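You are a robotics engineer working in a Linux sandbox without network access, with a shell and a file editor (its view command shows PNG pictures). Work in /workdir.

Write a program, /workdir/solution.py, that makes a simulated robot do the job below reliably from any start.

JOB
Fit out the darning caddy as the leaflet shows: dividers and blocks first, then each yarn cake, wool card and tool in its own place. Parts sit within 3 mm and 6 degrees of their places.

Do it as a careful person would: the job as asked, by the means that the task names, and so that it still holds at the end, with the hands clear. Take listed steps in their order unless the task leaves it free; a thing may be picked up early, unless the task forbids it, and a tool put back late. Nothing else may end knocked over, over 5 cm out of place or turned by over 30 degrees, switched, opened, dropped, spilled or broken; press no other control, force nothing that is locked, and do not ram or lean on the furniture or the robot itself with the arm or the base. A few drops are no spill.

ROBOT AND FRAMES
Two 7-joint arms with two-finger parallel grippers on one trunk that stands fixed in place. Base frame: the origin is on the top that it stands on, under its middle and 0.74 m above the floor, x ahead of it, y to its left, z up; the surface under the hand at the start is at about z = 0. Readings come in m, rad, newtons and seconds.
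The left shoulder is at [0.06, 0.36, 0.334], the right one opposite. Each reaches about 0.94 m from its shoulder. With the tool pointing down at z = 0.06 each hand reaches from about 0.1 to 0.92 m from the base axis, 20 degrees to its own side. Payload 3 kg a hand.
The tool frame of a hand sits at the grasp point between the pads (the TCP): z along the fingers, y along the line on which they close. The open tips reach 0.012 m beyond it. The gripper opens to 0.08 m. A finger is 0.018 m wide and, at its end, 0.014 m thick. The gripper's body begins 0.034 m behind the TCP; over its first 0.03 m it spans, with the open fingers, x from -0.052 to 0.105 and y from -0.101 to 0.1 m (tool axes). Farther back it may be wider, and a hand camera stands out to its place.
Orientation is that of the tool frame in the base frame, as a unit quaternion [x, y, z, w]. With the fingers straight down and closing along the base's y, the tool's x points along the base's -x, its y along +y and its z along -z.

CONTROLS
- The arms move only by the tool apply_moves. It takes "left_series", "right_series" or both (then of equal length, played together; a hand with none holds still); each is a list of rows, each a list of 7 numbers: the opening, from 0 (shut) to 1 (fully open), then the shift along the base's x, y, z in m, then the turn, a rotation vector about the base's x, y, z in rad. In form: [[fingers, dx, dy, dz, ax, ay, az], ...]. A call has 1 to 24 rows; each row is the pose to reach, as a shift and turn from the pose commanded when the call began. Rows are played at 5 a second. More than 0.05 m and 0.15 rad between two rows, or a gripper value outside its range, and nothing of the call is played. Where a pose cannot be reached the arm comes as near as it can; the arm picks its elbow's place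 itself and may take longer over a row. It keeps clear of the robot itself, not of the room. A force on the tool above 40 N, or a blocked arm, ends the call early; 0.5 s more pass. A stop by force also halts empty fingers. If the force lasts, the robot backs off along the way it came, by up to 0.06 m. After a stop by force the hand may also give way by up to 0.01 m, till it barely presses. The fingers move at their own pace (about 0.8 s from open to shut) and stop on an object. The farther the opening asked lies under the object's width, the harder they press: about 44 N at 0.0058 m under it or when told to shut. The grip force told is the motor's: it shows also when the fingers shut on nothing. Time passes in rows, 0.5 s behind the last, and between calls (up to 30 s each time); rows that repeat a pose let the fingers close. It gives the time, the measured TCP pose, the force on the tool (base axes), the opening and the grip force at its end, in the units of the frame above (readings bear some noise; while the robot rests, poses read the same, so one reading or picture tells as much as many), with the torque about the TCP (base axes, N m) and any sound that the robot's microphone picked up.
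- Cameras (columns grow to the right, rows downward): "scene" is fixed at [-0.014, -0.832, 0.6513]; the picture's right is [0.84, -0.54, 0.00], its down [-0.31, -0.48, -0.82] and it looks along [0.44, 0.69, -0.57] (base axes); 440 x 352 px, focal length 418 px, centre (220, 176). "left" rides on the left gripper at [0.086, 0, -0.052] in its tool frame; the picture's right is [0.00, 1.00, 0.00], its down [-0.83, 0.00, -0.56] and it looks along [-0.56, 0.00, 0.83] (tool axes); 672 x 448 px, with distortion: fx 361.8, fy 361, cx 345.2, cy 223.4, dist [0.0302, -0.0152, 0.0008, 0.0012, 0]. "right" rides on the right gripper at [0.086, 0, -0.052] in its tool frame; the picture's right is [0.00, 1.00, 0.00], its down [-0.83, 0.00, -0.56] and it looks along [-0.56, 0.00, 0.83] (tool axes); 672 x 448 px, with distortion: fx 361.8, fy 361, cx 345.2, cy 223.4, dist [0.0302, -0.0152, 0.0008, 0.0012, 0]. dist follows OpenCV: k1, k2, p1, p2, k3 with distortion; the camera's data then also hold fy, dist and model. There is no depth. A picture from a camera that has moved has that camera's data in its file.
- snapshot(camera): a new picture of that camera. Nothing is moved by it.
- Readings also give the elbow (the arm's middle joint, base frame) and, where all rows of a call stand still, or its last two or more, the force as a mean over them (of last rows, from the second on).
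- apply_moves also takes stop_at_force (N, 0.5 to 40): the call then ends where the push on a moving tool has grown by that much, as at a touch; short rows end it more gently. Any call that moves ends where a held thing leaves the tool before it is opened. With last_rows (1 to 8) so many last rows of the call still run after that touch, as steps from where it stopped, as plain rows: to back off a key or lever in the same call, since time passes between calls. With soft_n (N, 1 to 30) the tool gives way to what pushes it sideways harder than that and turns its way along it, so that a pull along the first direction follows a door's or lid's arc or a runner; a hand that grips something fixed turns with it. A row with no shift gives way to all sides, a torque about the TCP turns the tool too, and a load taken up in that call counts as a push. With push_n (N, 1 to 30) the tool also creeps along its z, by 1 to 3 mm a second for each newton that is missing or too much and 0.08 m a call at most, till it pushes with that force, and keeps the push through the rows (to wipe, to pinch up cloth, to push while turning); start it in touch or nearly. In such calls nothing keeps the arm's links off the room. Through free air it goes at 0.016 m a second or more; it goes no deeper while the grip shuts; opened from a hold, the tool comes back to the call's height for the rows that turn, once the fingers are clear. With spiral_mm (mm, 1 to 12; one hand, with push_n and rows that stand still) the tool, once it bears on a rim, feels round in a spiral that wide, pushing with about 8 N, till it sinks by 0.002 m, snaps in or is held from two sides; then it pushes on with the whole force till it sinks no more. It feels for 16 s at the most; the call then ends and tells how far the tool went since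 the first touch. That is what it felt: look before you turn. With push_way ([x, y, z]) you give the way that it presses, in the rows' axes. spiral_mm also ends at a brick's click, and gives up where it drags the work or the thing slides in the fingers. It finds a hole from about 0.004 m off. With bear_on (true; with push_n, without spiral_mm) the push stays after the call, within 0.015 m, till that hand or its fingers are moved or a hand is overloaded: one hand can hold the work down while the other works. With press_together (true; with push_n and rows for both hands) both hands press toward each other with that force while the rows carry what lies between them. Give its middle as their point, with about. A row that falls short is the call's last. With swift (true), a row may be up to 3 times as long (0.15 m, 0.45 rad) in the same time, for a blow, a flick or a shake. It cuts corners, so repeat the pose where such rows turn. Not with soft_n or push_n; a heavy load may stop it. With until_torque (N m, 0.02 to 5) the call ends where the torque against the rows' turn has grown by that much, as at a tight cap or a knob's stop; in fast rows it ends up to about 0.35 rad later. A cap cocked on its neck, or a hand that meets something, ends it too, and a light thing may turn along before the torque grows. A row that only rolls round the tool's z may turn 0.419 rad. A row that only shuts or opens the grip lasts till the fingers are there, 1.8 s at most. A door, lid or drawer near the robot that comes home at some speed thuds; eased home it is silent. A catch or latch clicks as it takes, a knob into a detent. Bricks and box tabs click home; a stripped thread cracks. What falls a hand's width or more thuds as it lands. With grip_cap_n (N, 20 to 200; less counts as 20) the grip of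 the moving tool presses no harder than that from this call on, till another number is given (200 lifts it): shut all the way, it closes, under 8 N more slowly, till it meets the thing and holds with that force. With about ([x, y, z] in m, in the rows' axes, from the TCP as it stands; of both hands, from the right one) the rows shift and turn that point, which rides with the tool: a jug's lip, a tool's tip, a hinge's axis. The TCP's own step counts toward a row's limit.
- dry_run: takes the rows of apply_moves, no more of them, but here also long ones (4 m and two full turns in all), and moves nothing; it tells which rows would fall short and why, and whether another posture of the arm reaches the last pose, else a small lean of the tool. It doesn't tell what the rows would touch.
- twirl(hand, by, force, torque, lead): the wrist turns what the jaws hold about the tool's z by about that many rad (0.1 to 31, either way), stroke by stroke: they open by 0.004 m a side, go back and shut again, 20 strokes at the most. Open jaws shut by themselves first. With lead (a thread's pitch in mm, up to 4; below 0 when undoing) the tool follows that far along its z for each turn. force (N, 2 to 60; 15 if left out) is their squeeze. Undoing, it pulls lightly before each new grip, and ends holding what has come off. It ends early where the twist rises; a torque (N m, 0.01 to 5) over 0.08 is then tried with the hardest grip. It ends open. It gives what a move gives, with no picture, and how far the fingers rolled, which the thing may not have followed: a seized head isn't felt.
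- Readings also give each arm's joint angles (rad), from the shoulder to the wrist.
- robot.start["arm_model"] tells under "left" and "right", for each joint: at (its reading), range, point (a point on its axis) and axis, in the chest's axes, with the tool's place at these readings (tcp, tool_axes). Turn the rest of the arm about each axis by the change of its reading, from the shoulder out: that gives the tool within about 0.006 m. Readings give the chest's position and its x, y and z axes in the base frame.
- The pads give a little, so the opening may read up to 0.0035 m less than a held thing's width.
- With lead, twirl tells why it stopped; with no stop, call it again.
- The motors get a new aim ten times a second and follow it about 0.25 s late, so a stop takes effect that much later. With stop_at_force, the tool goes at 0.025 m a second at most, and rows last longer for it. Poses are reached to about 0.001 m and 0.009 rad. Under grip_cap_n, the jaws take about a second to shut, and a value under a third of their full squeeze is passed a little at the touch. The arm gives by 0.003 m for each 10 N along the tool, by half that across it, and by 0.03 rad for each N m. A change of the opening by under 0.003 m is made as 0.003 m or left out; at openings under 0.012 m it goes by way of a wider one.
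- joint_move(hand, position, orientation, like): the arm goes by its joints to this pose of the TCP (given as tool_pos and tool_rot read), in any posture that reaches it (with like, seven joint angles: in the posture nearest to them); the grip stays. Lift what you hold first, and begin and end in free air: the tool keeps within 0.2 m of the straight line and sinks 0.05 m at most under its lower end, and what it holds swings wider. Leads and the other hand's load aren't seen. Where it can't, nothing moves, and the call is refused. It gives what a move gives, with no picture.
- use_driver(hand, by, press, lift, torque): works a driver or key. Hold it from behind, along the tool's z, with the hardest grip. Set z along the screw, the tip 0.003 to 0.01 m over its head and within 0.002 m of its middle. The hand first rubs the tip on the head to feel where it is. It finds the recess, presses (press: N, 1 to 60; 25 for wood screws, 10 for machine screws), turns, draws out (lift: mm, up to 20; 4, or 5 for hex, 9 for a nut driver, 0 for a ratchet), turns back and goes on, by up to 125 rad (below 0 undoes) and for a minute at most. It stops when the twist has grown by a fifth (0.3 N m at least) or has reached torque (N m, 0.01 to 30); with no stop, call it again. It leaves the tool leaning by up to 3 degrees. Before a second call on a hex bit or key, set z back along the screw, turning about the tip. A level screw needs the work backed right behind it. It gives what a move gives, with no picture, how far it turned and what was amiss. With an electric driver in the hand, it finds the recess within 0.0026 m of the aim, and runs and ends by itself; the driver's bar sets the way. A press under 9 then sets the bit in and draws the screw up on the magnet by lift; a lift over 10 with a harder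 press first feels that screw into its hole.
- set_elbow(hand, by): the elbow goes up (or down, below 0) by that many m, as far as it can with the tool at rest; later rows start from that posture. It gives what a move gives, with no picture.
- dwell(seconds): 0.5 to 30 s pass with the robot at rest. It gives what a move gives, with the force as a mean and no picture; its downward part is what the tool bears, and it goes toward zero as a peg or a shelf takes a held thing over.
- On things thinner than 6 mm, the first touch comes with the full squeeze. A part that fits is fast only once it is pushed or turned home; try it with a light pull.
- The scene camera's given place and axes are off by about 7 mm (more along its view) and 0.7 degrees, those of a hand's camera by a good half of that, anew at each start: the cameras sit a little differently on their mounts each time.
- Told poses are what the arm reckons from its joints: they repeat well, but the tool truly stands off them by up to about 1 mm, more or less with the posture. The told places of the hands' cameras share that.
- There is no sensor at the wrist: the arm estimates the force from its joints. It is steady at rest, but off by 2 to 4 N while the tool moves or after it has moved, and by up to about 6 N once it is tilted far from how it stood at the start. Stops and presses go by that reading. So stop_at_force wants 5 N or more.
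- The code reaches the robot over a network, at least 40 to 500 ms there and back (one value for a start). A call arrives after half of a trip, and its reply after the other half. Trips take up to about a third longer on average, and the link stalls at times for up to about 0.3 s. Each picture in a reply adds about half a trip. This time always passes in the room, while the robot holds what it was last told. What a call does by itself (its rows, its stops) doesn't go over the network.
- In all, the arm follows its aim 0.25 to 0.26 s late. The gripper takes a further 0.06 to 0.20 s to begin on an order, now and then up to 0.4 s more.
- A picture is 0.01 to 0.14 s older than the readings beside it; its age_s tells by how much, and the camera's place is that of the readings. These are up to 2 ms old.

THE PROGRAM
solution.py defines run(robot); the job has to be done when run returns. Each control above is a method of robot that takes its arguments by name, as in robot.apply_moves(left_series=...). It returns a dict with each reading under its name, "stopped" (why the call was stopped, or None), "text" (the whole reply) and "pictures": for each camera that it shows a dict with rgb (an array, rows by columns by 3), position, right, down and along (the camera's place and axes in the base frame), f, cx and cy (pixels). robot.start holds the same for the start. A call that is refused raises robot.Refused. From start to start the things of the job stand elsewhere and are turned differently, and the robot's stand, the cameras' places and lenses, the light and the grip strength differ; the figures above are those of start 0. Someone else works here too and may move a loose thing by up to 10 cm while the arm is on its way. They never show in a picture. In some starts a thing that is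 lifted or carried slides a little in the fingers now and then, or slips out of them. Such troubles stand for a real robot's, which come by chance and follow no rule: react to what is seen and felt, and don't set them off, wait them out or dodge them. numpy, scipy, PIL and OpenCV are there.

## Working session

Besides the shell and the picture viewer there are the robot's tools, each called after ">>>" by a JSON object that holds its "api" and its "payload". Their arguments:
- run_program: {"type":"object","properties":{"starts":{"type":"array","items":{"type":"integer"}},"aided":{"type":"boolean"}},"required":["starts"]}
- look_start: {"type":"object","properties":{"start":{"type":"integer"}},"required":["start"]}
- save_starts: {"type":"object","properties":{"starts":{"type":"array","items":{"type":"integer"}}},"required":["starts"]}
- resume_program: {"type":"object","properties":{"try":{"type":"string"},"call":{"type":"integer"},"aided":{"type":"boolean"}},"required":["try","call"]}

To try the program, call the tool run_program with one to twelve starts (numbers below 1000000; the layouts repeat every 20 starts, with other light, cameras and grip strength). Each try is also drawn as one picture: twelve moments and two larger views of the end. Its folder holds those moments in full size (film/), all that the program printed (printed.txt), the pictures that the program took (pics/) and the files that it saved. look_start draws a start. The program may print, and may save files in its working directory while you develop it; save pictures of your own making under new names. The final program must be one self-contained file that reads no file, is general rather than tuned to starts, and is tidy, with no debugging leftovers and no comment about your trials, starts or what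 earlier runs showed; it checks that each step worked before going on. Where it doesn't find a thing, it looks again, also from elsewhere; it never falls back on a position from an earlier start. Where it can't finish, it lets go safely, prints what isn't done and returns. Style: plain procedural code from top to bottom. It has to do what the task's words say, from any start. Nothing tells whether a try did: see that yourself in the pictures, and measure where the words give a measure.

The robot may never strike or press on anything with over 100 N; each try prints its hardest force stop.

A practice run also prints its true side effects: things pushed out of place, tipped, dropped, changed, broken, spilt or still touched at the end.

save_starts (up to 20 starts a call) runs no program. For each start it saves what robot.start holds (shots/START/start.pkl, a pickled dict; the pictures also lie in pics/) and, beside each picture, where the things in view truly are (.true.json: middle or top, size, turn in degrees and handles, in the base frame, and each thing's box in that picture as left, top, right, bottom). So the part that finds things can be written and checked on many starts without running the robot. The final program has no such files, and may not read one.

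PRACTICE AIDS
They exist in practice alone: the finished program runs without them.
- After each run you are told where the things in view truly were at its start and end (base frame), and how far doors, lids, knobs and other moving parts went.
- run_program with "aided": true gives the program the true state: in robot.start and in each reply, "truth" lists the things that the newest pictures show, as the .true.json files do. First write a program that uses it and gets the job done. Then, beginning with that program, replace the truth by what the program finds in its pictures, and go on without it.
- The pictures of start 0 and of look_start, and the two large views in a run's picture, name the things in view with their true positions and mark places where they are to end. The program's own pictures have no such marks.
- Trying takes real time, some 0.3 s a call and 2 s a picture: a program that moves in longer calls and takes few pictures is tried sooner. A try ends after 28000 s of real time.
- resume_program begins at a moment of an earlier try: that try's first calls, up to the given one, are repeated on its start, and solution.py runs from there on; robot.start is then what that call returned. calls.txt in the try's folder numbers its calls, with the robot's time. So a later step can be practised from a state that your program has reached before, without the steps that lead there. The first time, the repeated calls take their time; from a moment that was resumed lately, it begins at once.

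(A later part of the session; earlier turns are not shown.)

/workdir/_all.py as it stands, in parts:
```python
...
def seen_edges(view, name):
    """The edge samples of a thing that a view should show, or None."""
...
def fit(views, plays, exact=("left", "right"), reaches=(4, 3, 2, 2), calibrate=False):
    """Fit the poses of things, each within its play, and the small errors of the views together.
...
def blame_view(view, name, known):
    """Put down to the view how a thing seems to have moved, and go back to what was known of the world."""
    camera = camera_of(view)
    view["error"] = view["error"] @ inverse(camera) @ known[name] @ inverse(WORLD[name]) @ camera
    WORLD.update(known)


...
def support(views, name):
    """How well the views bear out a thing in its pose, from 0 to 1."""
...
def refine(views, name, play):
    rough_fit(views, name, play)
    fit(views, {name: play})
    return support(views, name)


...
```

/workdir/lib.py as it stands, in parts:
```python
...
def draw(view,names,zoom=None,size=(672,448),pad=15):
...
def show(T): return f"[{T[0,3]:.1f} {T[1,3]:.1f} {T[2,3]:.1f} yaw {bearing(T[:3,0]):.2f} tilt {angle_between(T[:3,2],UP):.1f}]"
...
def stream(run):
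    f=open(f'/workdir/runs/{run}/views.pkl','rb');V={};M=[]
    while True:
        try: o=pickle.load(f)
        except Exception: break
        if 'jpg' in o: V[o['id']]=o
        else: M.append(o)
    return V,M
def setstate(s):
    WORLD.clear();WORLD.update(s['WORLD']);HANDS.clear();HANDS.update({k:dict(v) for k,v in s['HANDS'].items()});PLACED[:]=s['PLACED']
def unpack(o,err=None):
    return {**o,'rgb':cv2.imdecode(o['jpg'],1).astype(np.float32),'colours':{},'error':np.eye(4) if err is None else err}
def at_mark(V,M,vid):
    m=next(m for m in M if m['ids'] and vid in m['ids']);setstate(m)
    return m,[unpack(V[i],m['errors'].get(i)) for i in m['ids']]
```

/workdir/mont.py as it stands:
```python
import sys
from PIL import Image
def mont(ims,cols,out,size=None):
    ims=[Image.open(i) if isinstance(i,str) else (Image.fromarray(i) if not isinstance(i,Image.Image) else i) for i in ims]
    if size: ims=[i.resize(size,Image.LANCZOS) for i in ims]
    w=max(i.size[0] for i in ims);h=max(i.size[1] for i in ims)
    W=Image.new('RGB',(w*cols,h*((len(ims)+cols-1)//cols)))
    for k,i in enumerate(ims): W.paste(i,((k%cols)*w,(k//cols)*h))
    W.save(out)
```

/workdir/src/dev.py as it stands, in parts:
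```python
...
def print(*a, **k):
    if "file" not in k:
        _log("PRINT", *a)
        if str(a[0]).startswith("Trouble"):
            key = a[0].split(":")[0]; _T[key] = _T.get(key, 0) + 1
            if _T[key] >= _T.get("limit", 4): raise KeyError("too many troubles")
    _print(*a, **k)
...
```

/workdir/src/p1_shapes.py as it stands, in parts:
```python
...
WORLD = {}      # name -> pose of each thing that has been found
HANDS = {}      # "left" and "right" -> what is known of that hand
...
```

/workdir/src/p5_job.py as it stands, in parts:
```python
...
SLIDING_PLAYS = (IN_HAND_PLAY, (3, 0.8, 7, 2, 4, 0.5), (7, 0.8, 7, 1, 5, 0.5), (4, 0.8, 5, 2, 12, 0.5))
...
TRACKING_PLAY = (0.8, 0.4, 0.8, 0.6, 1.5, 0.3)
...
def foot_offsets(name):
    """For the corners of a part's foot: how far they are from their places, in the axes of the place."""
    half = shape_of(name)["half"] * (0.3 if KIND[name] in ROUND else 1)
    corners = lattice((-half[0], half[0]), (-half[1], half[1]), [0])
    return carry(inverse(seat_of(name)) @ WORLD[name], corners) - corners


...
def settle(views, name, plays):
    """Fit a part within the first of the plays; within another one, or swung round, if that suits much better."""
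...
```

```bash
cd /workdir && head -45 runs/027_start106/trace.txt | cut -c1-230; for r in runs/024_* runs/027_* runs/025_*; do echo $r $(grep -h "fix \[" $r/trace.txt | cut -c1-200); done; cat lib.py sv.py
```

```text
[3 10s]   joints [[-0.4, -0.5, -0.4], [-0.4, -0.5, -0.4]]
[23 46s]   find caddy True [308.4 -30.2 3.5 yaw 0.0 tilt 0.2] 0.71 v 0 6
[23 46s]   find leaflet True [527.0 -23.2 1.7 yaw 0.1 tilt 55.0] 0.59 v 0 6
[58 109s]   find leaflet True [528.7 -30.0 1.7 yaw 0.2 tilt 55.0] 0.80 v 0 6
[58 109s]   find board True [333.0 -30.1 -0.5 yaw 0.2 tilt 0.1] 0.85 v 0 6
[58 109s]   find card stand True [424.6 -283.1 8.6 yaw 0.1 tilt 0.1] 0.89 v 0 6
[58 109s]   find tool stand True [295.2 -269.4 8.5 yaw 0.2 tilt 0.1] 0.92 v 0 6
[58 109s]   find basket True [320.7 581.8 0.0 yaw 0.5 tilt 0.1] 0.60 v 0 6
[58 109s]   find slotted block True [453.2 74.9 7.8 yaw 56.4 tilt 0.2] 0.96 v 0 14
[58 109s]   find drilled block True [449.5 -78.8 8.0 yaw 0.1 tilt 0.2] 0.94 v 0 14
[58 109s]   find rack True [289.2 260.2 7.9 yaw 0.3 tilt 0.1] 0.69 v 0 14
[58 109s]   find long divider True [327.0 260.3 12.5 yaw -89.7 tilt 0.2] 0.90 v 0 6
[58 109s]   find left short divider True [289.1 260.4 12.7 yaw 90.2 tilt 0.1] 0.91 v 0 6
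[58 109s]   find right short divider True [251.3 260.4 12.7 yaw 90.3 tilt 0.2] 0.90 v 0 6
[58 109s]   find teal cake True [500.4 262.4 9.0 yaw 0.5 tilt 0.1] 0.86 v 0 6
[58 109s]   find red cake True [369.4 119.6 8.8 yaw -87.5 tilt 0.0] 0.79 v 0 6
[58 109s]   find yellow cake True [509.4 341.1 8.9 yaw -100.6 tilt 0.0] 0.79 v 0 6
[58 109s]   find mushroom True [298.4 -541.7 -0.1 yaw 93.6 tilt 0.1] 0.67 v 0 6
[58 109s]   find green card True [426.1 -283.9 12.7 yaw 90.7 tilt 4.1] 0.81 v 0 6
[58 109s]   find pink card True [423.9 -216.9 12.6 yaw -89.7 tilt 2.0] 0.83 v 0 6
[58 109s]   find blue card True [424.5 -350.8 12.8 yaw -90.1 tilt 2.2] 0.89 v 0 6
[58 109s]   find latch hook True [295.0 -292.1 12.6 yaw -0.2 tilt 0.7] 0.72 v 0 6
[58 109s]   find crochet hook True [295.1 -203.7 12.4 yaw -0.0 tilt 0.5] 0.62 v 0 6
[58 109s]   find loom pick True [295.4 -336.1 12.9 yaw 0.3 tilt 0.2] 0.84 v 0 6
[58 109s]   find needle case True [294.5 -247.7 12.4 yaw -0.9 tilt 1.6] 0.78 v 0 6
[58 109s] fix [[-5.51, -0.42, 6.26, -0.17, -0.18, 0.1], [3.36, 1.32, -4.65, 0.34, -0.29, -0.27]] [304.8 -29.2 6.7 yaw 0.1 tilt 0.1]
[58 109s] PART long divider
[62 146s] PLAN long divider [327.0 260.3 12.5 yaw -89.7 tilt 0.2] right cost 1.8 open 28.0 rel 18.0 drop 0 final True grip [0.0, 0.0, 42.0] pitch 0 take [675.0, 67.0, 54.0, -21.0, 0.0, 0.0] leave [411.0, 54.0, 57.0, -8.0, -0.0, -0
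[66 159s]   still long divider True [328.8 260.0 11.6 yaw -90.0 tilt 0.1] v14 s=0.89
[70 168s]   took op 3.8
[70 168s]   rim 30
[74 173s]   reply dry_run left hand would fall short: row 23, 24 (row 23: the arm would meet the other arm; short by 0.011 m and 1.257 rad; another posture of the arm reaches the last pose)
[78 183s]   watcher [436.0, 101.0, 238.0] [-55.0, 0.0, -25.0]
[80 183s]   grasp v16 s=0.85 moved [-0.9, 1.5, -0.0] [0.0, -0.1, -0.1]
[80 183s]   meas v16 s=0.86 dx=-1.42 dy=[0.27, -0.61] z=[51.0, 51.3] tilt=0.2 F=[-0.9, 0.4, -0.8] lag=[-0.4, -0.3, -0.2] op=3.8 cad=[306.0, -29.6, 7.2],0.05 gr=[1.1, -1.5, 42.1]
[85 189s]   meas v18 s=0.87 dx=-0.64 dy=[-0.86, 0.91] z=[33.5, 33.2] tilt=0.5 F=[1.9, 0.8, 1.5] lag=[-0.1, -0.4, 0.4] op=3.8 cad=[305.9, -29.5, 7.4],0.05 gr=[1.5, -1.5, 41.8]
[89 193s]   meas v20 s=0.87 dx=-0.19 dy=[0.71, -0.51] z=[31.7, 33.0] tilt=0.3 F=[0.2, 2.2, 1.0] lag=[0.0, -0.1, -0.2] op=3.8 cad=[306.0, -29.5, 7.3],0.05 gr=[1.6, -1.4, 41.9]
[93 197s]   meas v22 s=0.87 dx=-0.25 dy=[-0.02, 0.54] z=[33.6, 33.0] tilt=0.4 F=[-0.2, 1.2, 0.6] lag=[0.3, 0.1, 0.4] op=3.8 cad=[306.1, -29.5, 7.4],0.04 gr=[1.3, -1.5, 42.1]
[97 202s]   meas v24 s=0.88 dx=-0.24 dy=[-0.48, 0.07] z=[27.8, 27.1] tilt=0.4 F=[0.6, 0.3, 0.6] lag=[-0.1, 0.2, 0.5] op=3.8 cad=[306.1, -29.6, 7.4],0.04 gr=[1.2, -1.5, 41.7]
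[98 206s]   sunk True 0 0.6 F [-0.3, 2.7, 2.1]
[104 213s]   meas v26 s=0.82 dx=-0.37 dy=[-0.25, 0.14] z=[-0.1, -0.0] tilt=0.3 F=[1.3, 1.4, -1.0] lag=[-0.8, -0.2, -0.4] op=17.6 cad=[306.0, -29.6, 7.4],0.03
[104 213s] DONE long divider cpu 74
[104 213s] PART left short divider
[108 222s] PLAN left short divider [290.8 260.6 11.9 yaw 90.0 tilt 0.1] right cost 2.2 open 49.0 rel 39.0 drop 0 final True grip [0.0, 0.0, 47.0] pitch 0 take [662.0, 70.0, 59.0, 65.0, 0.0, 0.0] leave [436.0, 56.0, 63.0, -11.0, -0
[111 228s]   still left short divider True [290.3 260.3 11.3 yaw 89.8 tilt 0.9] v28 s=0.86
runs/024_start15 [84 187s] fix [[-4.84, -5.25, 1.34, 0.52, -0.04, 0.29], [-0.0, -3.08, 0.81, 0.13, 0.06, -0.11]] [354.9 -30.6 10.8 yaw 0.0 tilt 0.0]
runs/024_start16 [57 121s] fix [[4.35, 1.86, -0.61, -0.06, -0.25, 0.07], [0.55, 0.23, -0.98, 0.19, 0.06, -0.46]] [355.5 20.1 9.6 yaw 0.0 tilt 0.0]
runs/024_start18 [58 112s] fix [[1.45, 0.22, -1.94, 0.45, -0.04, -0.32], [1.86, -3.67, 0.37, -0.49, 0.39, 0.2]] [354.2 -80.4 9.7 yaw -0.1 tilt 0.0]
runs/024_start24 [57 107s] fix [[1.75, 0.88, 0.15, 0.09, 0.18, -0.05], [-2.15, -0.47, 5.25, -0.13, 0.02, 0.09]] [354.8 19.6 9.9 yaw -0.0 tilt 0.1]
runs/024_start27 [57 105s] fix [[-4.17, 0.59, -0.53, 0.28, 0.09, 0.24], [1.94, 1.12, -1.26, -0.44, -0.04, -0.0]] [304.7 -29.4 9.3 yaw -0.0 tilt 0.0]
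runs/024_start59 [57 102s] fix [[-3.42, 3.44, 0.63, 0.0, 0.36, -0.21], [2.1, 3.55, -4.07, -0.17, 0.07, 0.11]] [304.4 -30.2 9.5 yaw 0.0 tilt 0.1]
runs/024_start63 [70 154s] fix [[-1.41, 3.27, 1.37, -0.52, 0.64, -0.02], [-2.34, 2.65, 1.36, 0.04, -0.47, 0.54]] [355.4 70.0 10.6 yaw 0.1 tilt 0.0]
runs/024_start74 [82 182s] fix [[-0.0, -5.64, -3.65, -0.48, 0.06, -0.17], [-4.12, -2.45, -5.72, -0.34, -0.09, 0.16]] [305.3 19.4 7.3 yaw -0.1 tilt 0.1]
runs/027_start100 [58 100s] fix [[-1.46, 3.01, -1.63, -0.11, -0.08, -0.21], [-2.02, 1.72, -2.69, 0.15, -0.07, 0.43]] [355.1 -79.2 7.3 yaw 0.0 tilt 0.1]
runs/027_start103 [69 153s] fix [[0.62, 2.12, 0.74, -0.53, -0.43, -0.17], [1.03, 1.52, -0.09, 0.01, 0.06, -0.03]] [354.7 69.9 9.3 yaw 0.0 tilt 0.1]
runs/027_start105 [71 164s] fix [[-1.46, -0.41, 5.64, 0.05, -0.19, -0.29], [2.44, 4.69, -5.71, -0.12, 0.16, -0.46]] [304.5 -30.3 9.7 yaw -0.0 tilt 0.1]
runs/027_start106 [58 109s] fix [[-5.51, -0.42, 6.26, -0.17, -0.18, 0.1], [3.36, 1.32, -4.65, 0.34, -0.29, -0.27]] [304.8 -29.2 6.7 yaw 0.1 tilt 0.1]
runs/027_start108 [70 150s] fix [[3.27, 0.37, -7.42, -0.42, 0.36, 0.17], [-1.52, -1.55, 6.3, 0.23, 0.11, 0.28]] [354.6 70.3 9.2 yaw 0.0 tilt 0.1]
runs/027_start111 [58 115s] fix [[1.04, 3.74, -0.95, -0.04, 0.14, -0.15], [0.67, -0.67, 4.49, 0.15, 0.07, -0.28]] [354.8 70.2 8.5 yaw -0.1 tilt 0.0]
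runs/027_start112 [70 165s] fix [[1.77, -1.18, 0.19, -0.4, 0.03, 0.04], [-2.56, 1.84, 2.36, 0.01, -0.41, 0.01]] [355.4 19.9 9.6 yaw 0.1 tilt 0.1]
runs/027_start118 [58 106s] fix [[-4.01, 1.84, 2.31, 0.24, -0.26, -0.09], [-1.86, 1.02, -5.21, -0.04, 0.37, -0.01]] [354.7 -79.3 9.7 yaw -0.0 tilt 0.1]
runs/025_start0 [71 169s] fix [[2.44, 3.41, 6.45, 0.04, 0.31, -0.31], [-0.0, 0.73, -0.22, 0.01, -0.24, -0.1]] [355.1 -80.7 9.6 yaw -0.0 tilt 0.0]
runs/025_start1 [57 107s] fix [[6.27, 2.5, 2.52, 0.29, 0.25, 0.15], [1.92, 2.24, 6.94, 0.52, 0.47, -0.51]] [305.5 -28.8 11.3 yaw 0.0 tilt 0.0]
runs/025_start10 [57 112s] fix [[-1.18, 0.68, -7.43, -0.18, -0.16, -0.04], [1.28, 1.32, -5.33, 0.1, 0.12, -0.04]] [355.2 69.7 9.1 yaw -0.0 tilt 0.0]
runs/025_start11 [58 100s] fix [[-0.98, 1.43, -2.84, -0.4, 0.19, -0.1], [-1.31, 2.29, 2.19, 0.2, 0.24, -0.16]] [354.8 70.2 9.2 yaw -0.0 tilt 0.1]
runs/025_start13 [57 98s] fix [[0.64, 4.21, 7.76, -0.01, 0.07, -0.08], [2.34, 1.53, 2.71, 0.08, -0.01, 0.09]] [354.5 19.8 10.4 yaw -0.1 tilt 0.1]
runs/025_start2 [58 103s] fix [[0.91, -2.69, 4.85, -0.41, -0.13, -0.42], [3.89, 0.29, -6.03, -0.03, -0.13, -0.11]] [304.3 -28.7 7.2 yaw 0.0 tilt 0.1]
runs/025_start4 [57 98s] fix [[-0.36, 2.59, 2.01, 0.13, -0.43, -0.17], [5.56, 1.18, -0.06, 0.54, 0.01, 0.15]] [355.8 20.4 8.5 yaw 0.0 tilt 0.2]
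runs/025_start9 [57 110s] fix [[-0.03, 2.46, -0.91, -0.05, 0.21, 0.36], [4.39, -0.83, -3.03, 0.25, 0.72, -0.02]] [355.0 19.4 8.1 yaw -0.0 tilt 0.0]
import glob,pickle,time,sys
_src=''.join(open(f).read() for f in sorted(glob.glob('/workdir/src/p[0-9]_*.py')))
open('/workdir/_all.py','w').write(_src)
exec(compile(_src,'/workdir/_all.py','exec'))
from mont import mont
np.set_printoptions(precision=2,suppress=True,linewidth=200)
def tool_from(r,s):
    T=pose(1000*np.array(r[s+'_tool_pos']));T[:3,:3]=Rotation.from_quat(r[s+'_tool_rot']).as_matrix();return T
def init_hands(start):
    WORLD.clear();PLACED.clear()
    for s in('left','right'):
        T=tool_from(start,s)
        HANDS[s]=dict(tool=pose((0,0,2000)),opening=80,holds=None,fix=np.eye(4),gains=np.ones(3),mount=inverse(T)@told_camera(start['pictures'][s]))
def draw(view,names,zoom=None,size=(672,448),pad=15):
    pts=[(n,seen_edges(view,n)) for n in names if n in WORLD];pts=[s['pixels'] for n,s in pts if s]
    im=np.clip(view['rgb'],0,255).astype(np.uint8)
    lo=np.zeros(2,int);hi=np.array(im.shape[1::-1])
    if zoom:
        z=[seen_edges(view,n) for n in zoom if n in WORLD];z=[s['pixels'] for s in z if s]
        if z:
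            z=np.vstack(z);c=(z.min(0)+z.max(0))/2;h=np.ptp(z,axis=0)/2+pad;h=np.array(size)*max(h/size);h=h/max(1,max(2*h/hi))
            c=np.clip(c,h,hi-h);lo=np.maximum(c-h,0).astype(int);hi=(c+h).astype(int)
    c=im[lo[1]:hi[1],lo[0]:hi[0]];k=np.array(size)/c.shape[1::-1]
    im=cv2.resize(c,size,interpolation=cv2.INTER_CUBIC)
    for p in pts:
        for a in (p-lo+0.5)*k-0.5:
            cv2.circle(im,(int(round(a[0])),int(round(a[1]))),1 if k[0]>2.5 else 0,(0,255,0),-1)
    return im[::-1,::-1].copy()
def show(T): return f"[{T[0,3]:.1f} {T[1,3]:.1f} {T[2,3]:.1f} yaw {bearing(T[:3,0]):.2f} tilt {angle_between(T[:3,2],UP):.1f}]"
def load(f):
    L=pickle.load(open(f,'rb'));init_hands(L[-1][2]);W,H,E=pickle.load(open('/workdir/keep.pkl','rb'))[f]
    WORLD.update(W);HANDS.update(H)
    V=[(n,make_view(h,s['pictures'][h])) for n,h,s in L if h]
    for (n,v),e in zip(V,E): v['error']=e
    return L,V
def plane_pic(view,origin,u,w,size,res):
    """picture in the plane origin+u*col*res+w*row*res"""
    P=np.vstack([np.column_stack([np.array(u)*res,np.array(w)*res,origin]),[0,0,1]])
    H=view['lens']@inverse(camera_of(view))[:3]@P
    return np.clip(cv2.warpPerspective(view['rgb'],H,size,flags=cv2.INTER_CUBIC|cv2.WARP_INVERSE_MAP),0,255).astype(np.uint8)
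def stream(run):
    f=open(f'/workdir/runs/{run}/views.pkl','rb');V={};M=[]
    while True:
        try: o=pickle.load(f)
        except Exception: break
        if 'jpg' in o: V[o['id']]=o
        else: M.append(o)
    return V,M
def setstate(s):
    WORLD.clear();WORLD.update(s['WORLD']);HANDS.clear();HANDS.update({k:dict(v) for k,v in s['HANDS'].items()});PLACED[:]=s['PLACED']
def unpack(o,err=None):
    return {**o,'rgb':cv2.imdecode(o['jpg'],1).astype(np.float32),'colours':{},'error':np.eye(4) if err is None else err}
def at_mark(V,M,vid):
    m=next(m for m in M if m['ids'] and vid in m['ids']);setstate(m)
    return m,[unpack(V[i],m['errors'].get(i)) for i in m['ids']]
from lib import *
run=sys.argv[1];V,M=stream(run);out=[]
for a in sys.argv[2:]:
    m,vs=at_mark(V,M,int(a));name=m['tag'].split(' ',1)[1]
    out+=[draw(v,[name,SEAT[name][0]],[name],size=(420,300),pad=40) for v in vs]
mont(out,4,'v/a.png',(420,300))
```

```bash
cd /workdir && grep -n "NOTE both\|  joints\|joint_move" runs/027_start112/trace.txt | cut -c1-200 | head -30; grep -n "joint_move" runs/027_start112/calls.txt | head -3 | cut -c1-400; grep -n "PART mushroom" -A32 runs/027_start103/trace.txt | cut -c1-250;  grep -n "PART mushroom" -A14 runs/027_start108/trace.txt | cut -c1-250
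```

```text
1:[2 9s]   joints [[-0.3, -0.5, -0.4], [-0.3, -0.5, -0.4]]
101:[263 513s] NOTE both [[1.4, -0.0, -1.0], [1.2, 0.1, -0.3]]
102:[267 529s]   joints [[-0.1, -0.6, -0.6], [0.2, -0.8, -0.9]]
116:[301 595s] NOTE both [[1.1, 0.2, -0.3], [1.4, -0.8, -1.1]]
117:[304 609s]   joints [[0.2, -0.7, -0.8], [0.2, -0.8, -0.9]]
135:[341 688s] NOTE both [[1.5, 0.4, -0.6], [1.2, -0.9, -1.1]]
136:[344 703s]   joints [[0.3, -0.8, -0.9], [0.2, -0.8, -0.9]]
151:[378 768s] NOTE both [[2.3, -0.9, -1.7], [1.8, -0.7, -1.4]]
152:[382 784s]   joints [[0.4, -1.0, -1.0], [0.2, -0.8, -0.9]]
168:[423 856s] NOTE both [[1.7, -1.2, -1.4], [1.7, 0.1, -0.7]]
169:[427 873s]   joints [[0.4, -0.9, -1.0], [0.4, -0.9, -1.0]]
187:[468 935s] NOTE both [[2.0, -1.2, -1.5], [2.8, -1.0, -1.7]]
188:[472 953s]   joints [[0.4, -0.9, -1.0], [0.6, -1.2, -1.0]]
206:[513 1016s] NOTE both [[2.0, -1.2, -1.4], [2.8, -1.1, -1.6]]
207:[517 1034s]   joints [[0.4, -0.9, -1.0], [0.7, -1.3, -1.0]]
215:[561 1117s] NOTE both [[0.4, -0.9, -1.0], [1.5, -1.2, -1.4]]
216:[564 1136s]   joints [[0.4, -0.9, -1.0], [0.5, -1.0, -1.0]]
234:[605 1201s] NOTE both [[2.0, -1.2, -1.4], [2.8, -1.0, -1.7]]
235:[609 1218s]   joints [[0.4, -0.9, -1.0], [0.6, -1.2, -1.0]]
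268:[676 1325s] NOTE both [[0.4, -0.9, -1.0], [2.5, -0.7, -1.6]]
269:[678 1334s]   joints [[0.4, -0.9, -1.0], [0.6, -1.2, -1.0]]
283:[712 1408s] NOTE both [[2.3, -1.1, -1.5], [2.5, -0.8, -1.6]]
284:[716 1424s]   joints [[0.4, -0.9, -1.0], [0.6, -1.2, -1.0]]
301:[762 1508s] NOTE both [[1.9, -1.1, -1.4], [2.4, -0.7, -1.7]]
302:[766 1524s]   joints [[0.4, -0.9, -1.0], [0.6, -1.2, -1.0]]
316:[801 1598s] NOTE both [[2.3, -1.1, -1.6], [2.4, -0.6, -1.6]]
317:[805 1615s]   joints [[0.4, -0.9, -1.0], [0.6, -1.2, -1.0]]
170:[471 872s] PART mushroom
171-[475 909s] PLAN mushroom [603.1 -202.5 27.0 yaw 164.1 tilt 103.5] left cost 4.0 open 74.0 rel 64.0 drop 0 final False grip [-0.0, 0.0, 8.0] pitch 135 take [788.0, -46.0, 25.0, -94.0, 0.0, 31.0] leave [436.0, -11.0, 33.0, -34.0, 0.0, 33.0]
172-[478 914s]   still mushroom True [601.1 -200.8 26.9 yaw 164.3 tilt 104.5] v133 s=0.45
173-[482 922s]   took op 47.9
174-[486 931s]   grasp v134 s=0.71 moved [0.2, -0.8, 0.7] [-0.5, 1.0, -0.4]
175-[488 938s]   reply apply_moves stopped in row 17 (left hand): the force on the tool changed by as much as was asked; the commanded pose now lies on the row's line, as far along as the tool got
176-[504 962s]   find mushroom True [487.6 268.0 34.4 yaw 75.8 tilt 100.8] 0.82 v 135 3
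177-[504 962s] NOTE confirm mushroom True [488.0, 309.0, 27.0] tilt 101 
178-[506 962s]   reply dry_run left hand would fall short: row 15, 16, 17, 18, 19, 20 (row 15: joint 2, 7 at its end (1 is at the shoulder); short by 0.006 m and 1.396 rad; another posture of the arm reaches the last pose)
179-[508 962s] PLAN mushroom [487.6 268.0 34.4 yaw 75.8 tilt 100.8] left cost 2.3 open 43.0 rel 33.0 drop 0 final False grip [4.9, -0.0, 71.1] pitch 80 take [428.0, -3.0, 26.0, -42.0, -0.0, -21.0] leave [459.0, 5.0, 83.0, -50.0, 0.0, 65.0]
180-[511 999s]   still mushroom True [487.8 269.4 35.3 yaw 77.0 tilt 102.0] v138 s=0.61
181-[515 1006s]   took op 18.4
182-[518 1012s]   grasp v139 s=0.36 moved [47.5, -0.9, 18.8] [0.1, -36.7, 0.3]
183-[520 1017s]   reply apply_moves the left wrist leant on something, up to 40 N | stopped in row 4 (left hand): the arm was blocked (hand on something outside); the commanded pose is now the measured one
184-[521 1018s]   reply apply_moves the left wrist leant on something, up to 19 N
185-[522 1020s]   reply apply_moves the left wrist leant on something, up to 19 N
186-[537 1044s]   find mushroom True [519.0 438.8 9.1 yaw -0.6 tilt 0.1] 0.58 v 140 3
187-[537 1044s] NOTE confirm mushroom True [519.0, 439.0, 51.0] tilt 0 
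188-[539 1044s] PLAN mushroom [519.0 438.8 9.1 yaw -0.6 tilt 0.1] left cost 0.2 open 43.0 rel 33.0 drop 0 final True grip [0.0, 0.0, 66.0] pitch 0 take [466.0, 10.0, 75.0, -3.0, 0.0, -0.0] leave [390.0, -48.0, 84.0, 85.0, -0.0, 1.0]
189-[542 1063s]   still mushroom True [519.2 438.8 9.3 yaw 0.2 tilt 0.1] v143 s=0.70
190-[546 1070s]   took op 18.700000000000003
191-[546 1070s]   rim 22
192-[554 1088s]   watcher [368.0, -110.0, 236.0] [21.0, -0.0, -25.0]
193-[556 1088s]   grasp v145 s=0.70 moved [-0.0, 0.3, 1.8] [0.6, 0.5, 0.0]
194-[556 1088s]   meas v145 s=0.70 dx=-1.52 dy=[0.92, 0.92] z=[45.9, 45.9] tilt=1.6 F=[-0.3, 1.4, 1.1] lag=[-0.7, -0.1, -0.2] op=18.7 cad=[353.7, 70.5, 9.1],0.08 gr=[-0.8, 0.5, 64.3]
195-[561 1094s]   meas v147 s=0.66 dx=-0.47 dy=[0.33, 0.33] z=[25.1, 25.1] tilt=0.4 F=[-0.3, 1.8, 1.3] lag=[-0.1, 0.5, -0.3] op=18.7 cad=[353.8, 70.6, 9.2],0.11 gr=[-0.6, 0.3, 64.4]
196-[565 1099s]   meas v149 s=0.67 dx=-0.36 dy=[0.19, 0.19] z=[19.6, 19.4] tilt=0.7 F=[-0.5, 1.9, 0.8] lag=[0.2, 0.6, 0.2] op=18.7 cad=[353.8, 70.3, 9.2],0.12 gr=[-0.6, 0.6, 64.4]
197-[566 1104s]   reply apply_moves stopped in row 10 (left hand): the force on the tool changed by as much as was asked; the commanded pose now lies on the row's line, as far along as the tool got
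198-[566 1104s]   sunk True 0 0.8 F [-0.8, 1.5, 2.5]
199-[572 1110s]   meas v151 s=0.41 dx=-0.71 dy=[-0.26, -0.26] z=[0.9, 0.9] tilt=0.5 F=[0.6, 1.9, -0.4] lag=[0.5, 0.1, -0.3] op=32.6 cad=[353.8, 70.3, 9.1],0.10
200-[572 1110s] DONE mushroom cpu 330
201-[572 1110s] PART green card
202-[576 1119s] PLAN green card [474.7 -185.8 12.6 yaw -90.1 tilt 2.4] right cost 0.6 open 27.0 rel 17.0 drop 0 final True grip [0.0, 0.0, 64.0] pitch 0 take [449.0, 23.0, 77.0, 22.0, 0.0, 0.0] leave [566.0, 60.0, 105.0, -15.0, 0.0, -0.0]
141:[370 675s] PART mushroom
142-[371 675s]   reply dry_run right hand would fall short: row 4, 5, 6, 7, 8, 9, 10, 11, 12 (row 4: joint 2, 7 at its end (1 is at the shoulder); short by 0.017 m and 0.75 rad; another posture of the arm reaches the last pose)
143-[375 712s] PLAN mushroom [452.3 -410.1 25.9 yaw 97.3 tilt 101.3] right cost 2.7 open 43.0 rel 33.0 drop 0 final False grip [5.0, 0.0, 71.0] pitch 80 take [411.0, -17.0, 17.0, 62.0, 0.0, -21.0] leave [615.0, 43.0, 83.0, 32.0, -0.0, 65.0]
144-[378 718s]   still mushroom True [452.8 -411.0 26.8 yaw 92.8 tilt 102.1] v107 s=0.75
145-[382 726s]   took op 18.4
146-[386 735s]   grasp v108 s=0.49 moved [33.8, -0.9, 10.9] [-0.2, -25.1, -0.4]
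147-[388 741s]   reply apply_moves the right forearm leant on something, up to 42 N | stopped in row 11 (right hand): the arm was blocked (forearm on something outside); the commanded pose is now the measured one
148-[407 774s]   find mushroom True [529.6 31.8 9.1 yaw 0.4 tilt 0.1] 0.66 v 109 3
149-[407 774s] NOTE confirm mushroom True [530.0, 32.0, 51.0] tilt 0 
150-[409 774s] PLAN mushroom [529.6 31.8 9.1 yaw 0.4 tilt 0.1] left cost 0.2 open 43.0 rel 33.0 drop 0 final True grip [0.0, 0.0, 66.0] pitch 0 take [573.0, -35.0, 75.0, -2.0, -0.0, 0.0] leave [392.0, -48.0, 83.0, 86.0, -0.0, -0.0]
151-[412 796s]   still mushroom True [529.7 32.0 9.4 yaw 0.7 tilt 0.1] v112 s=0.72
152-[416 803s]   took op 18.700000000000003
153-[416 803s]   rim 23
154-[423 820s]   watcher [441.0, 2.0, 202.0] [62.0, -0.0, -25.0]
155-[425 820s]   grasp v114 s=0.63 moved [-0.1, 0.5, -1.0] [0.7, -0.1, 0.0]
```

```bash
cd /workdir && cat > t8.py <<'E'
from lib import *
out=[]
for run,vid in (('027_start103',139),('027_start108',108)):
    V,M=stream(run); m,vs=at_mark(V,M,vid); v=vs[0]
    out.append(draw(v,['mushroom'],size=(500,333))); print(show(WORLD['mushroom']), show(HANDS[v['side']]['tool']))
    setstate(V[vid]['before']); out.append(draw(v,['mushroom'],size=(500,333))); print(show(WORLD['mushroom']),support([v],'mushroom'))
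mont(out,2,'v/a.png',(500,333))
E
python3 t8.py
```

```text
[516.4 343.2 79.2 yaw -90.00 tilt 52.1] [517.4 398.1 118.2 yaw 90.14 tilt 115.4]
[517.5 384.0 48.4 yaw -90.24 tilt 15.4] 0.16818640471842045
[491.3 95.6 67.3 yaw 119.68 tilt 40.1] [511.8 57.4 117.9 yaw -60.87 tilt 115.0]
[505.4 69.3 48.0 yaw 119.94 tilt 15.0] 0.20597056816218468
```

View /workdir/v/a.png

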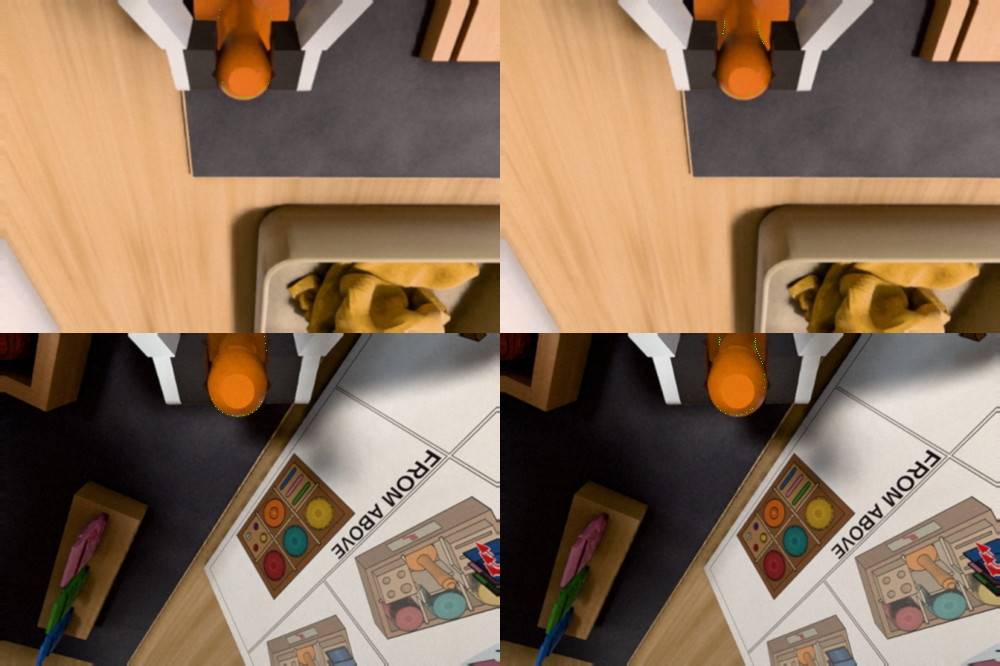

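```bash
cd /workdir && grep -c joint_move runs/027_*/calls.txt; grep -h -A1 "NOTE both" runs/027_start103/trace.txt runs/027_start111/trace.txt | grep -v "^--" | cut -c1-120 | head -24; grep -n "PART blue card" -A4 runs/027_start112/trace.txt | cut -c1-250; grep -n "still blue" runs/027_start112/trace.txt | cut -c1-200; grep -n "PART loom" -A12 runs/027_start103/trace.txt | cut -c1-220
```

```text
runs/027_start100/calls.txt:0
runs/027_start103/calls.txt:1
runs/027_start105/calls.txt:1
runs/027_start106/calls.txt:0
runs/027_start108/calls.txt:0
runs/027_start111/calls.txt:1
runs/027_start112/calls.txt:0
runs/027_start118/calls.txt:0
[155 314s] NOTE both [[0.3, -0.5, 0.2], [-1.2, 0.2, 1.9]]
[159 342s]   joints [[-0.4, -0.5, -0.4], [-0.4, -0.5, -0.3]]
[722 1343s] NOTE both [[1.8, 0.0, -0.8], [1.4, -0.6, -1.0]]
[726 1358s]   joints [[0.2, -0.8, -0.9], [-0.0, -0.6, -0.7]]
[768 1433s] NOTE both [[1.8, -0.9, -1.4], [1.2, 0.1, -0.2]]
[772 1449s]   joints [[0.2, -0.8, -0.9], [0.0, -0.7, -0.7]]
[844 1586s] NOTE both [[2.3, -1.1, -1.5], [1.0, 0.1, -0.1]]
[848 1603s]   joints [[0.4, -0.9, -0.9], [0.1, -0.7, -0.8]]
[883 1673s] NOTE both [[2.2, -1.1, -1.6], [1.2, 0.1, -0.2]]
[887 1689s]   joints [[0.3, -0.9, -0.9], [0.1, -0.7, -0.8]]
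[453 889s] NOTE both [[-0.3, 0.4, 0.9], [1.0, 0.2, 0.1]]
[457 909s]   joints [[-1.3, -0.5, 0.5], [-0.1, -0.6, -0.6]]
[499 976s] NOTE both [[-0.4, -0.1, 0.6], [1.1, 0.4, 0.1]]
[503 1002s]   joints [[-1.3, -0.5, 0.4], [-0.0, -0.6, -0.7]]
[543 1070s] NOTE both [[-0.6, 0.3, 1.5], [1.4, -0.6, -1.0]]
[548 1092s]   joints [[-0.4, -0.5, -0.3], [-0.0, -0.6, -0.7]]
[643 1283s] NOTE both [[1.1, 0.1, -0.1], [1.8, -0.4, -1.4]]
[647 1301s]   joints [[-0.2, -0.6, -0.6], [0.0, -0.6, -0.7]]
[687 1383s] NOTE both [[1.3, -0.3, -0.9], [1.0, 0.1, -0.0]]
[691 1399s]   joints [[-0.2, -0.6, -0.5], [0.0, -0.7, -0.7]]
205:[513 1016s] PART blue card
206-[513 1016s] NOTE both [[2.0, -1.2, -1.4], [2.8, -1.1, -1.6]]
207-[517 1034s]   joints [[0.4, -0.9, -1.0], [0.7, -1.3, -1.0]]
208-[519 1034s] PLAN blue card [476.5 -300.9 12.1 yaw 89.8 tilt 2.4] right cost 4.2 open 27.0 rel 17.0 drop 12 final True grip [0.0, 0.0, 64.0] pitch 0 take [420.0, 8.0, 76.0, 37.0, 0.0, 0.0] leave [504.0, 61.0, 106.0, -15.0, 0.0, -0.0]
209-[522 1041s]   still blue card False [476.5 -300.9 12.1 yaw 89.8 tilt 2.4] v137 s=0.03
209:[522 1041s]   still blue card False [476.5 -300.9 12.1 yaw 89.8 tilt 2.4] v137 s=0.03
218:[569 1143s]   still blue card True [474.9 -300.4 12.7 yaw -90.4 tilt 6.2] v149 s=0.61
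280:[768 1433s] PART loom pick
281-[768 1433s] NOTE both [[1.8, -0.9, -1.4], [1.2, 0.1, -0.2]]
282-[772 1449s]   joints [[0.2, -0.8, -0.9], [0.0, -0.7, -0.7]]
283-[773 1449s]   reply dry_run left hand would fall short: row 4, 5, 6, 7, 8, 9, 10, 11, 12 (row 4: the arm would meet the robot's body; short by 0.084 m and 1.484 rad; another posture of the arm reaches the last pose)
284-[775 1449s] PLAN loom pick [347.3 -237.0 14.9 yaw 0.2 tilt 0.5] right cost 1.4 open 36.0 rel 26.0 drop 0 final True grip [0.0, 0.0, 57.0] pitch 10 take [312.0, 23.0, 72.0, -60.0, -0.0, 10.0] leave [452.0, 52.0, 92.0,
285-[778 1469s]   still loom pick True [347.5 -237.1 14.8 yaw 1.2 tilt 0.4] v213 s=0.70
286-[782 1477s]   took op 11.2
287-[782 1477s]   rim 26
288-[789 1491s]   watcher [432.0, 155.0, 257.0] [-46.0, 0.0, -25.0]
289-[791 1491s]   grasp v215 s=0.55 moved [-3.7, -0.5, 0.3] [-0.2, 0.8, -0.1]
290-[791 1491s]   meas v215 s=0.57 dx=-0.87 dy=[-1.84, -1.84] z=[47.9, 48.0] tilt=1.0 F=[-0.5, 1.5, -2.2] lag=[-0.3, -1.3, -0.1] op=10.9 cad=[356.3, 69.1, 9.2],0.12 gr=[1.3, 0.4, 56.9]
291-[796 1498s]   meas v217 s=0.17 dx=-3.43 dy=[-0.87, -0.87] z=[29.5, 29.4] tilt=2.7 F=[0.1, 0.5, -0.8] lag=[-0.8, -0.6, 0.0] op=10.9 cad=[356.2, 69.1, 9.4],0.10 gr=[2.6, 0.5, 56.6]
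292-[800 1503s]   meas v219 s=0.09 dx=-0.63 dy=[-0.09, -0.09] z=[29.5, 29.5] tilt=0.7 F=[-0.7, 0.0, -0.7] lag=[-0.2, -0.4, 0.3] op=10.9 cad=[356.4, 68.7, 9.4],0.10 gr=[2.9, 1.0, 56.5]
```

```bash
cd /workdir && cat > t8.py <<'E'
from lib import *
out=[]
V,M=stream('027_start112'); m,vs=at_mark(V,M,137); v=vs[0]
out.append(draw(v,['blue card','card stand'],size=(500,333)))
m,vs=at_mark(V,M,149); out.append(draw(vs[0],['blue card','card stand'],['blue card'],size=(500,333)))
V,M=stream('027_start103')
for vid in (215,217,219):
    m,vs=at_mark(V,M,vid)
    for v in vs:
        print(vid,v['side'],support([v],'loom pick'), len((seen_edges(v,'loom pick') or {'points':[]})['points']))
        if vid!=219: out.append(draw(v,['loom pick','drilled block'],['loom pick'],size=(500,333),pad=30))
mont(out,2,'v/a.png',(500,333))
E
python3 t8.py
```

```text
215 right 0.29813335816326897 49
215 left 0.7482870023638483 55
217 right 0.2306359762879636 33
217 left 0.10495544093339058 45
219 right 0.1434528424296707 34
219 left 0.044547139041357375 46
```

View /workdir/v/a.png

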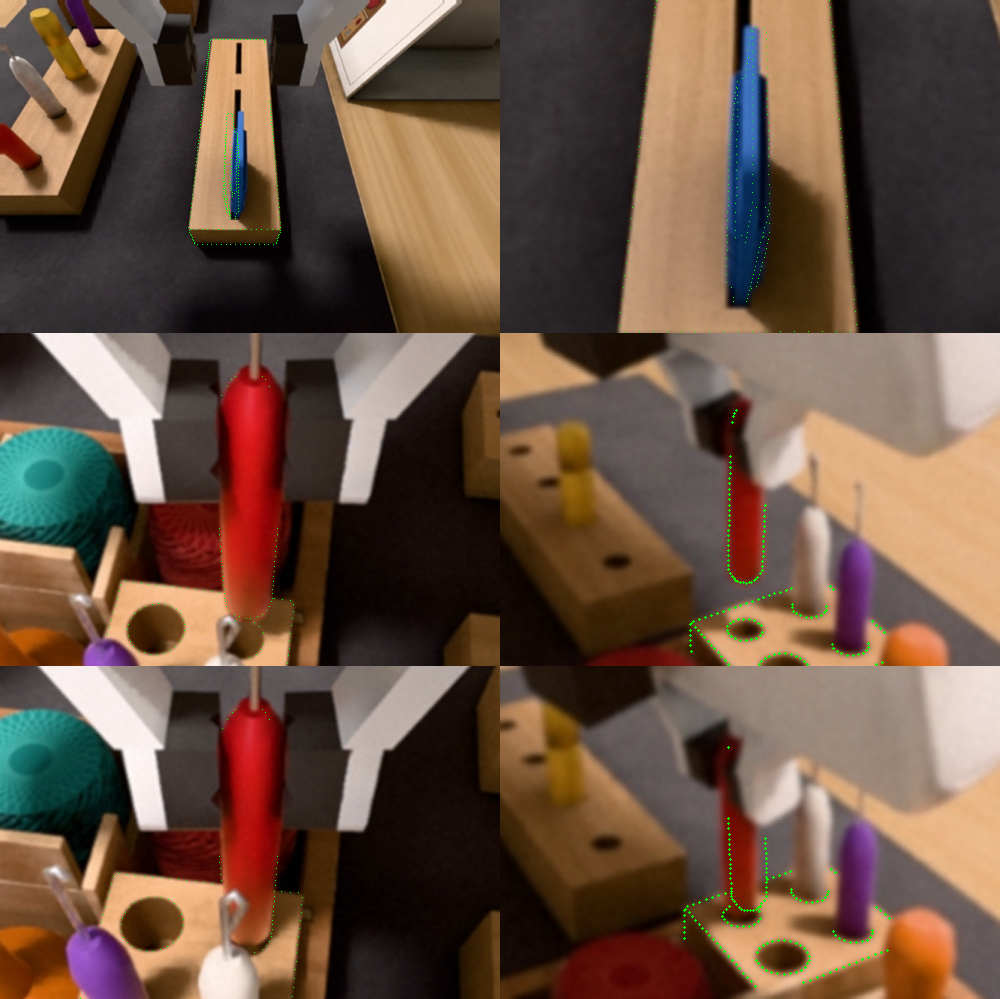

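```bash
cd /workdir && cat > t8.py <<'E'
from lib import *
V,M=stream('027_start103')
name='loom pick'
for trial in range(4):
    setstate(V[217]['before']); views=[unpack(V[217]),unpack(V[218])]
    print('start',[round(support([v],name),2) for v in views],[round(support([v],'caddy'),2) for v in views], foot_offsets(name).mean(0))
    known=dict(WORLD); s=refine(views[1:],"caddy",(1.8,1.8,1,0.1,0.1,0.3)); print(' caddy moved',(WORLD['caddy']-known['caddy'])[:3,3],s); blame_view(views[1],'caddy',known)
    print(' blamed',[round(support([v],name),2) for v in views])
    settle(views,name,(TRACKING_PLAY,*SLIDING_PLAYS[:2])); print(' settled',[round(support([v],name),2) for v in views], foot_offsets(name).mean(0))
    plays = {"caddy": (1.5, 1.5, 0.8, 0.15, 0.15, 0.7), name: TRACKING_PLAY,'drilled block':(0.5, 0.5, 0.2, 0.2, 0.2, 0.7)}
    fit(views,plays,exact=('right',)); print(' fit',[round(support([v],name),2) for v in views], foot_offsets(name).mean(0),[round(support([v],'drilled block'),2) for v in views])
E
python3 t8.py
```

```text
start [np.float64(0.25), np.float64(0.26)] [np.float64(0.8), np.float64(0.35)] [ 0.05 -0.28 29.15]
 caddy moved [-3.06  0.84  0.3 ] 0.866762286688708
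 blamed [np.float64(0.25), np.float64(0.49)]
 settled [np.float64(0.26), np.float64(0.51)] [-0.13 -0.51 28.91]
 fit [np.float64(0.27), np.float64(0.53)] [-0.16 -0.64 28.7 ] [np.float64(0.87), np.float64(0.87)]
start [np.float64(0.25), np.float64(0.26)] [np.float64(0.8), np.float64(0.35)] [ 0.05 -0.28 29.15]
 caddy moved [-3.06  0.84  0.3 ] 0.8668908308012576
 blamed [np.float64(0.25), np.float64(0.49)]
 settled [np.float64(0.26), np.float64(0.51)] [-0.06 -0.41 28.94]
 fit [np.float64(0.27), np.float64(0.52)] [-0.11 -0.59 28.76] [np.float64(0.87), np.float64(0.87)]
start [np.float64(0.25), np.float64(0.26)] [np.float64(0.8), np.float64(0.35)] [ 0.05 -0.28 29.15]
 caddy moved [-3.06  0.83  0.29] 0.8671823400956921
 blamed [np.float64(0.25), np.float64(0.49)]
 settled [np.float64(0.26), np.float64(0.52)] [ 0.06 -0.46 29.09]
 fit [np.float64(0.26), np.float64(0.53)] [ 0.08 -0.6  28.88] [np.float64(0.87), np.float64(0.87)]
start [np.float64(0.25), np.float64(0.26)] [np.float64(0.8), np.float64(0.35)] [ 0.05 -0.28 29.15]
 caddy moved [-3.03  0.87  0.35] 0.866952851791925
 blamed [np.float64(0.25), np.float64(0.49)]
 settled [np.float64(0.26), np.float64(0.51)] [ 0.04 -0.47 29.03]
 fit [np.float64(0.26), np.float64(0.52)] [-0.03 -0.62 28.82] [np.float64(0.87), np.float64(0.87)]
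```

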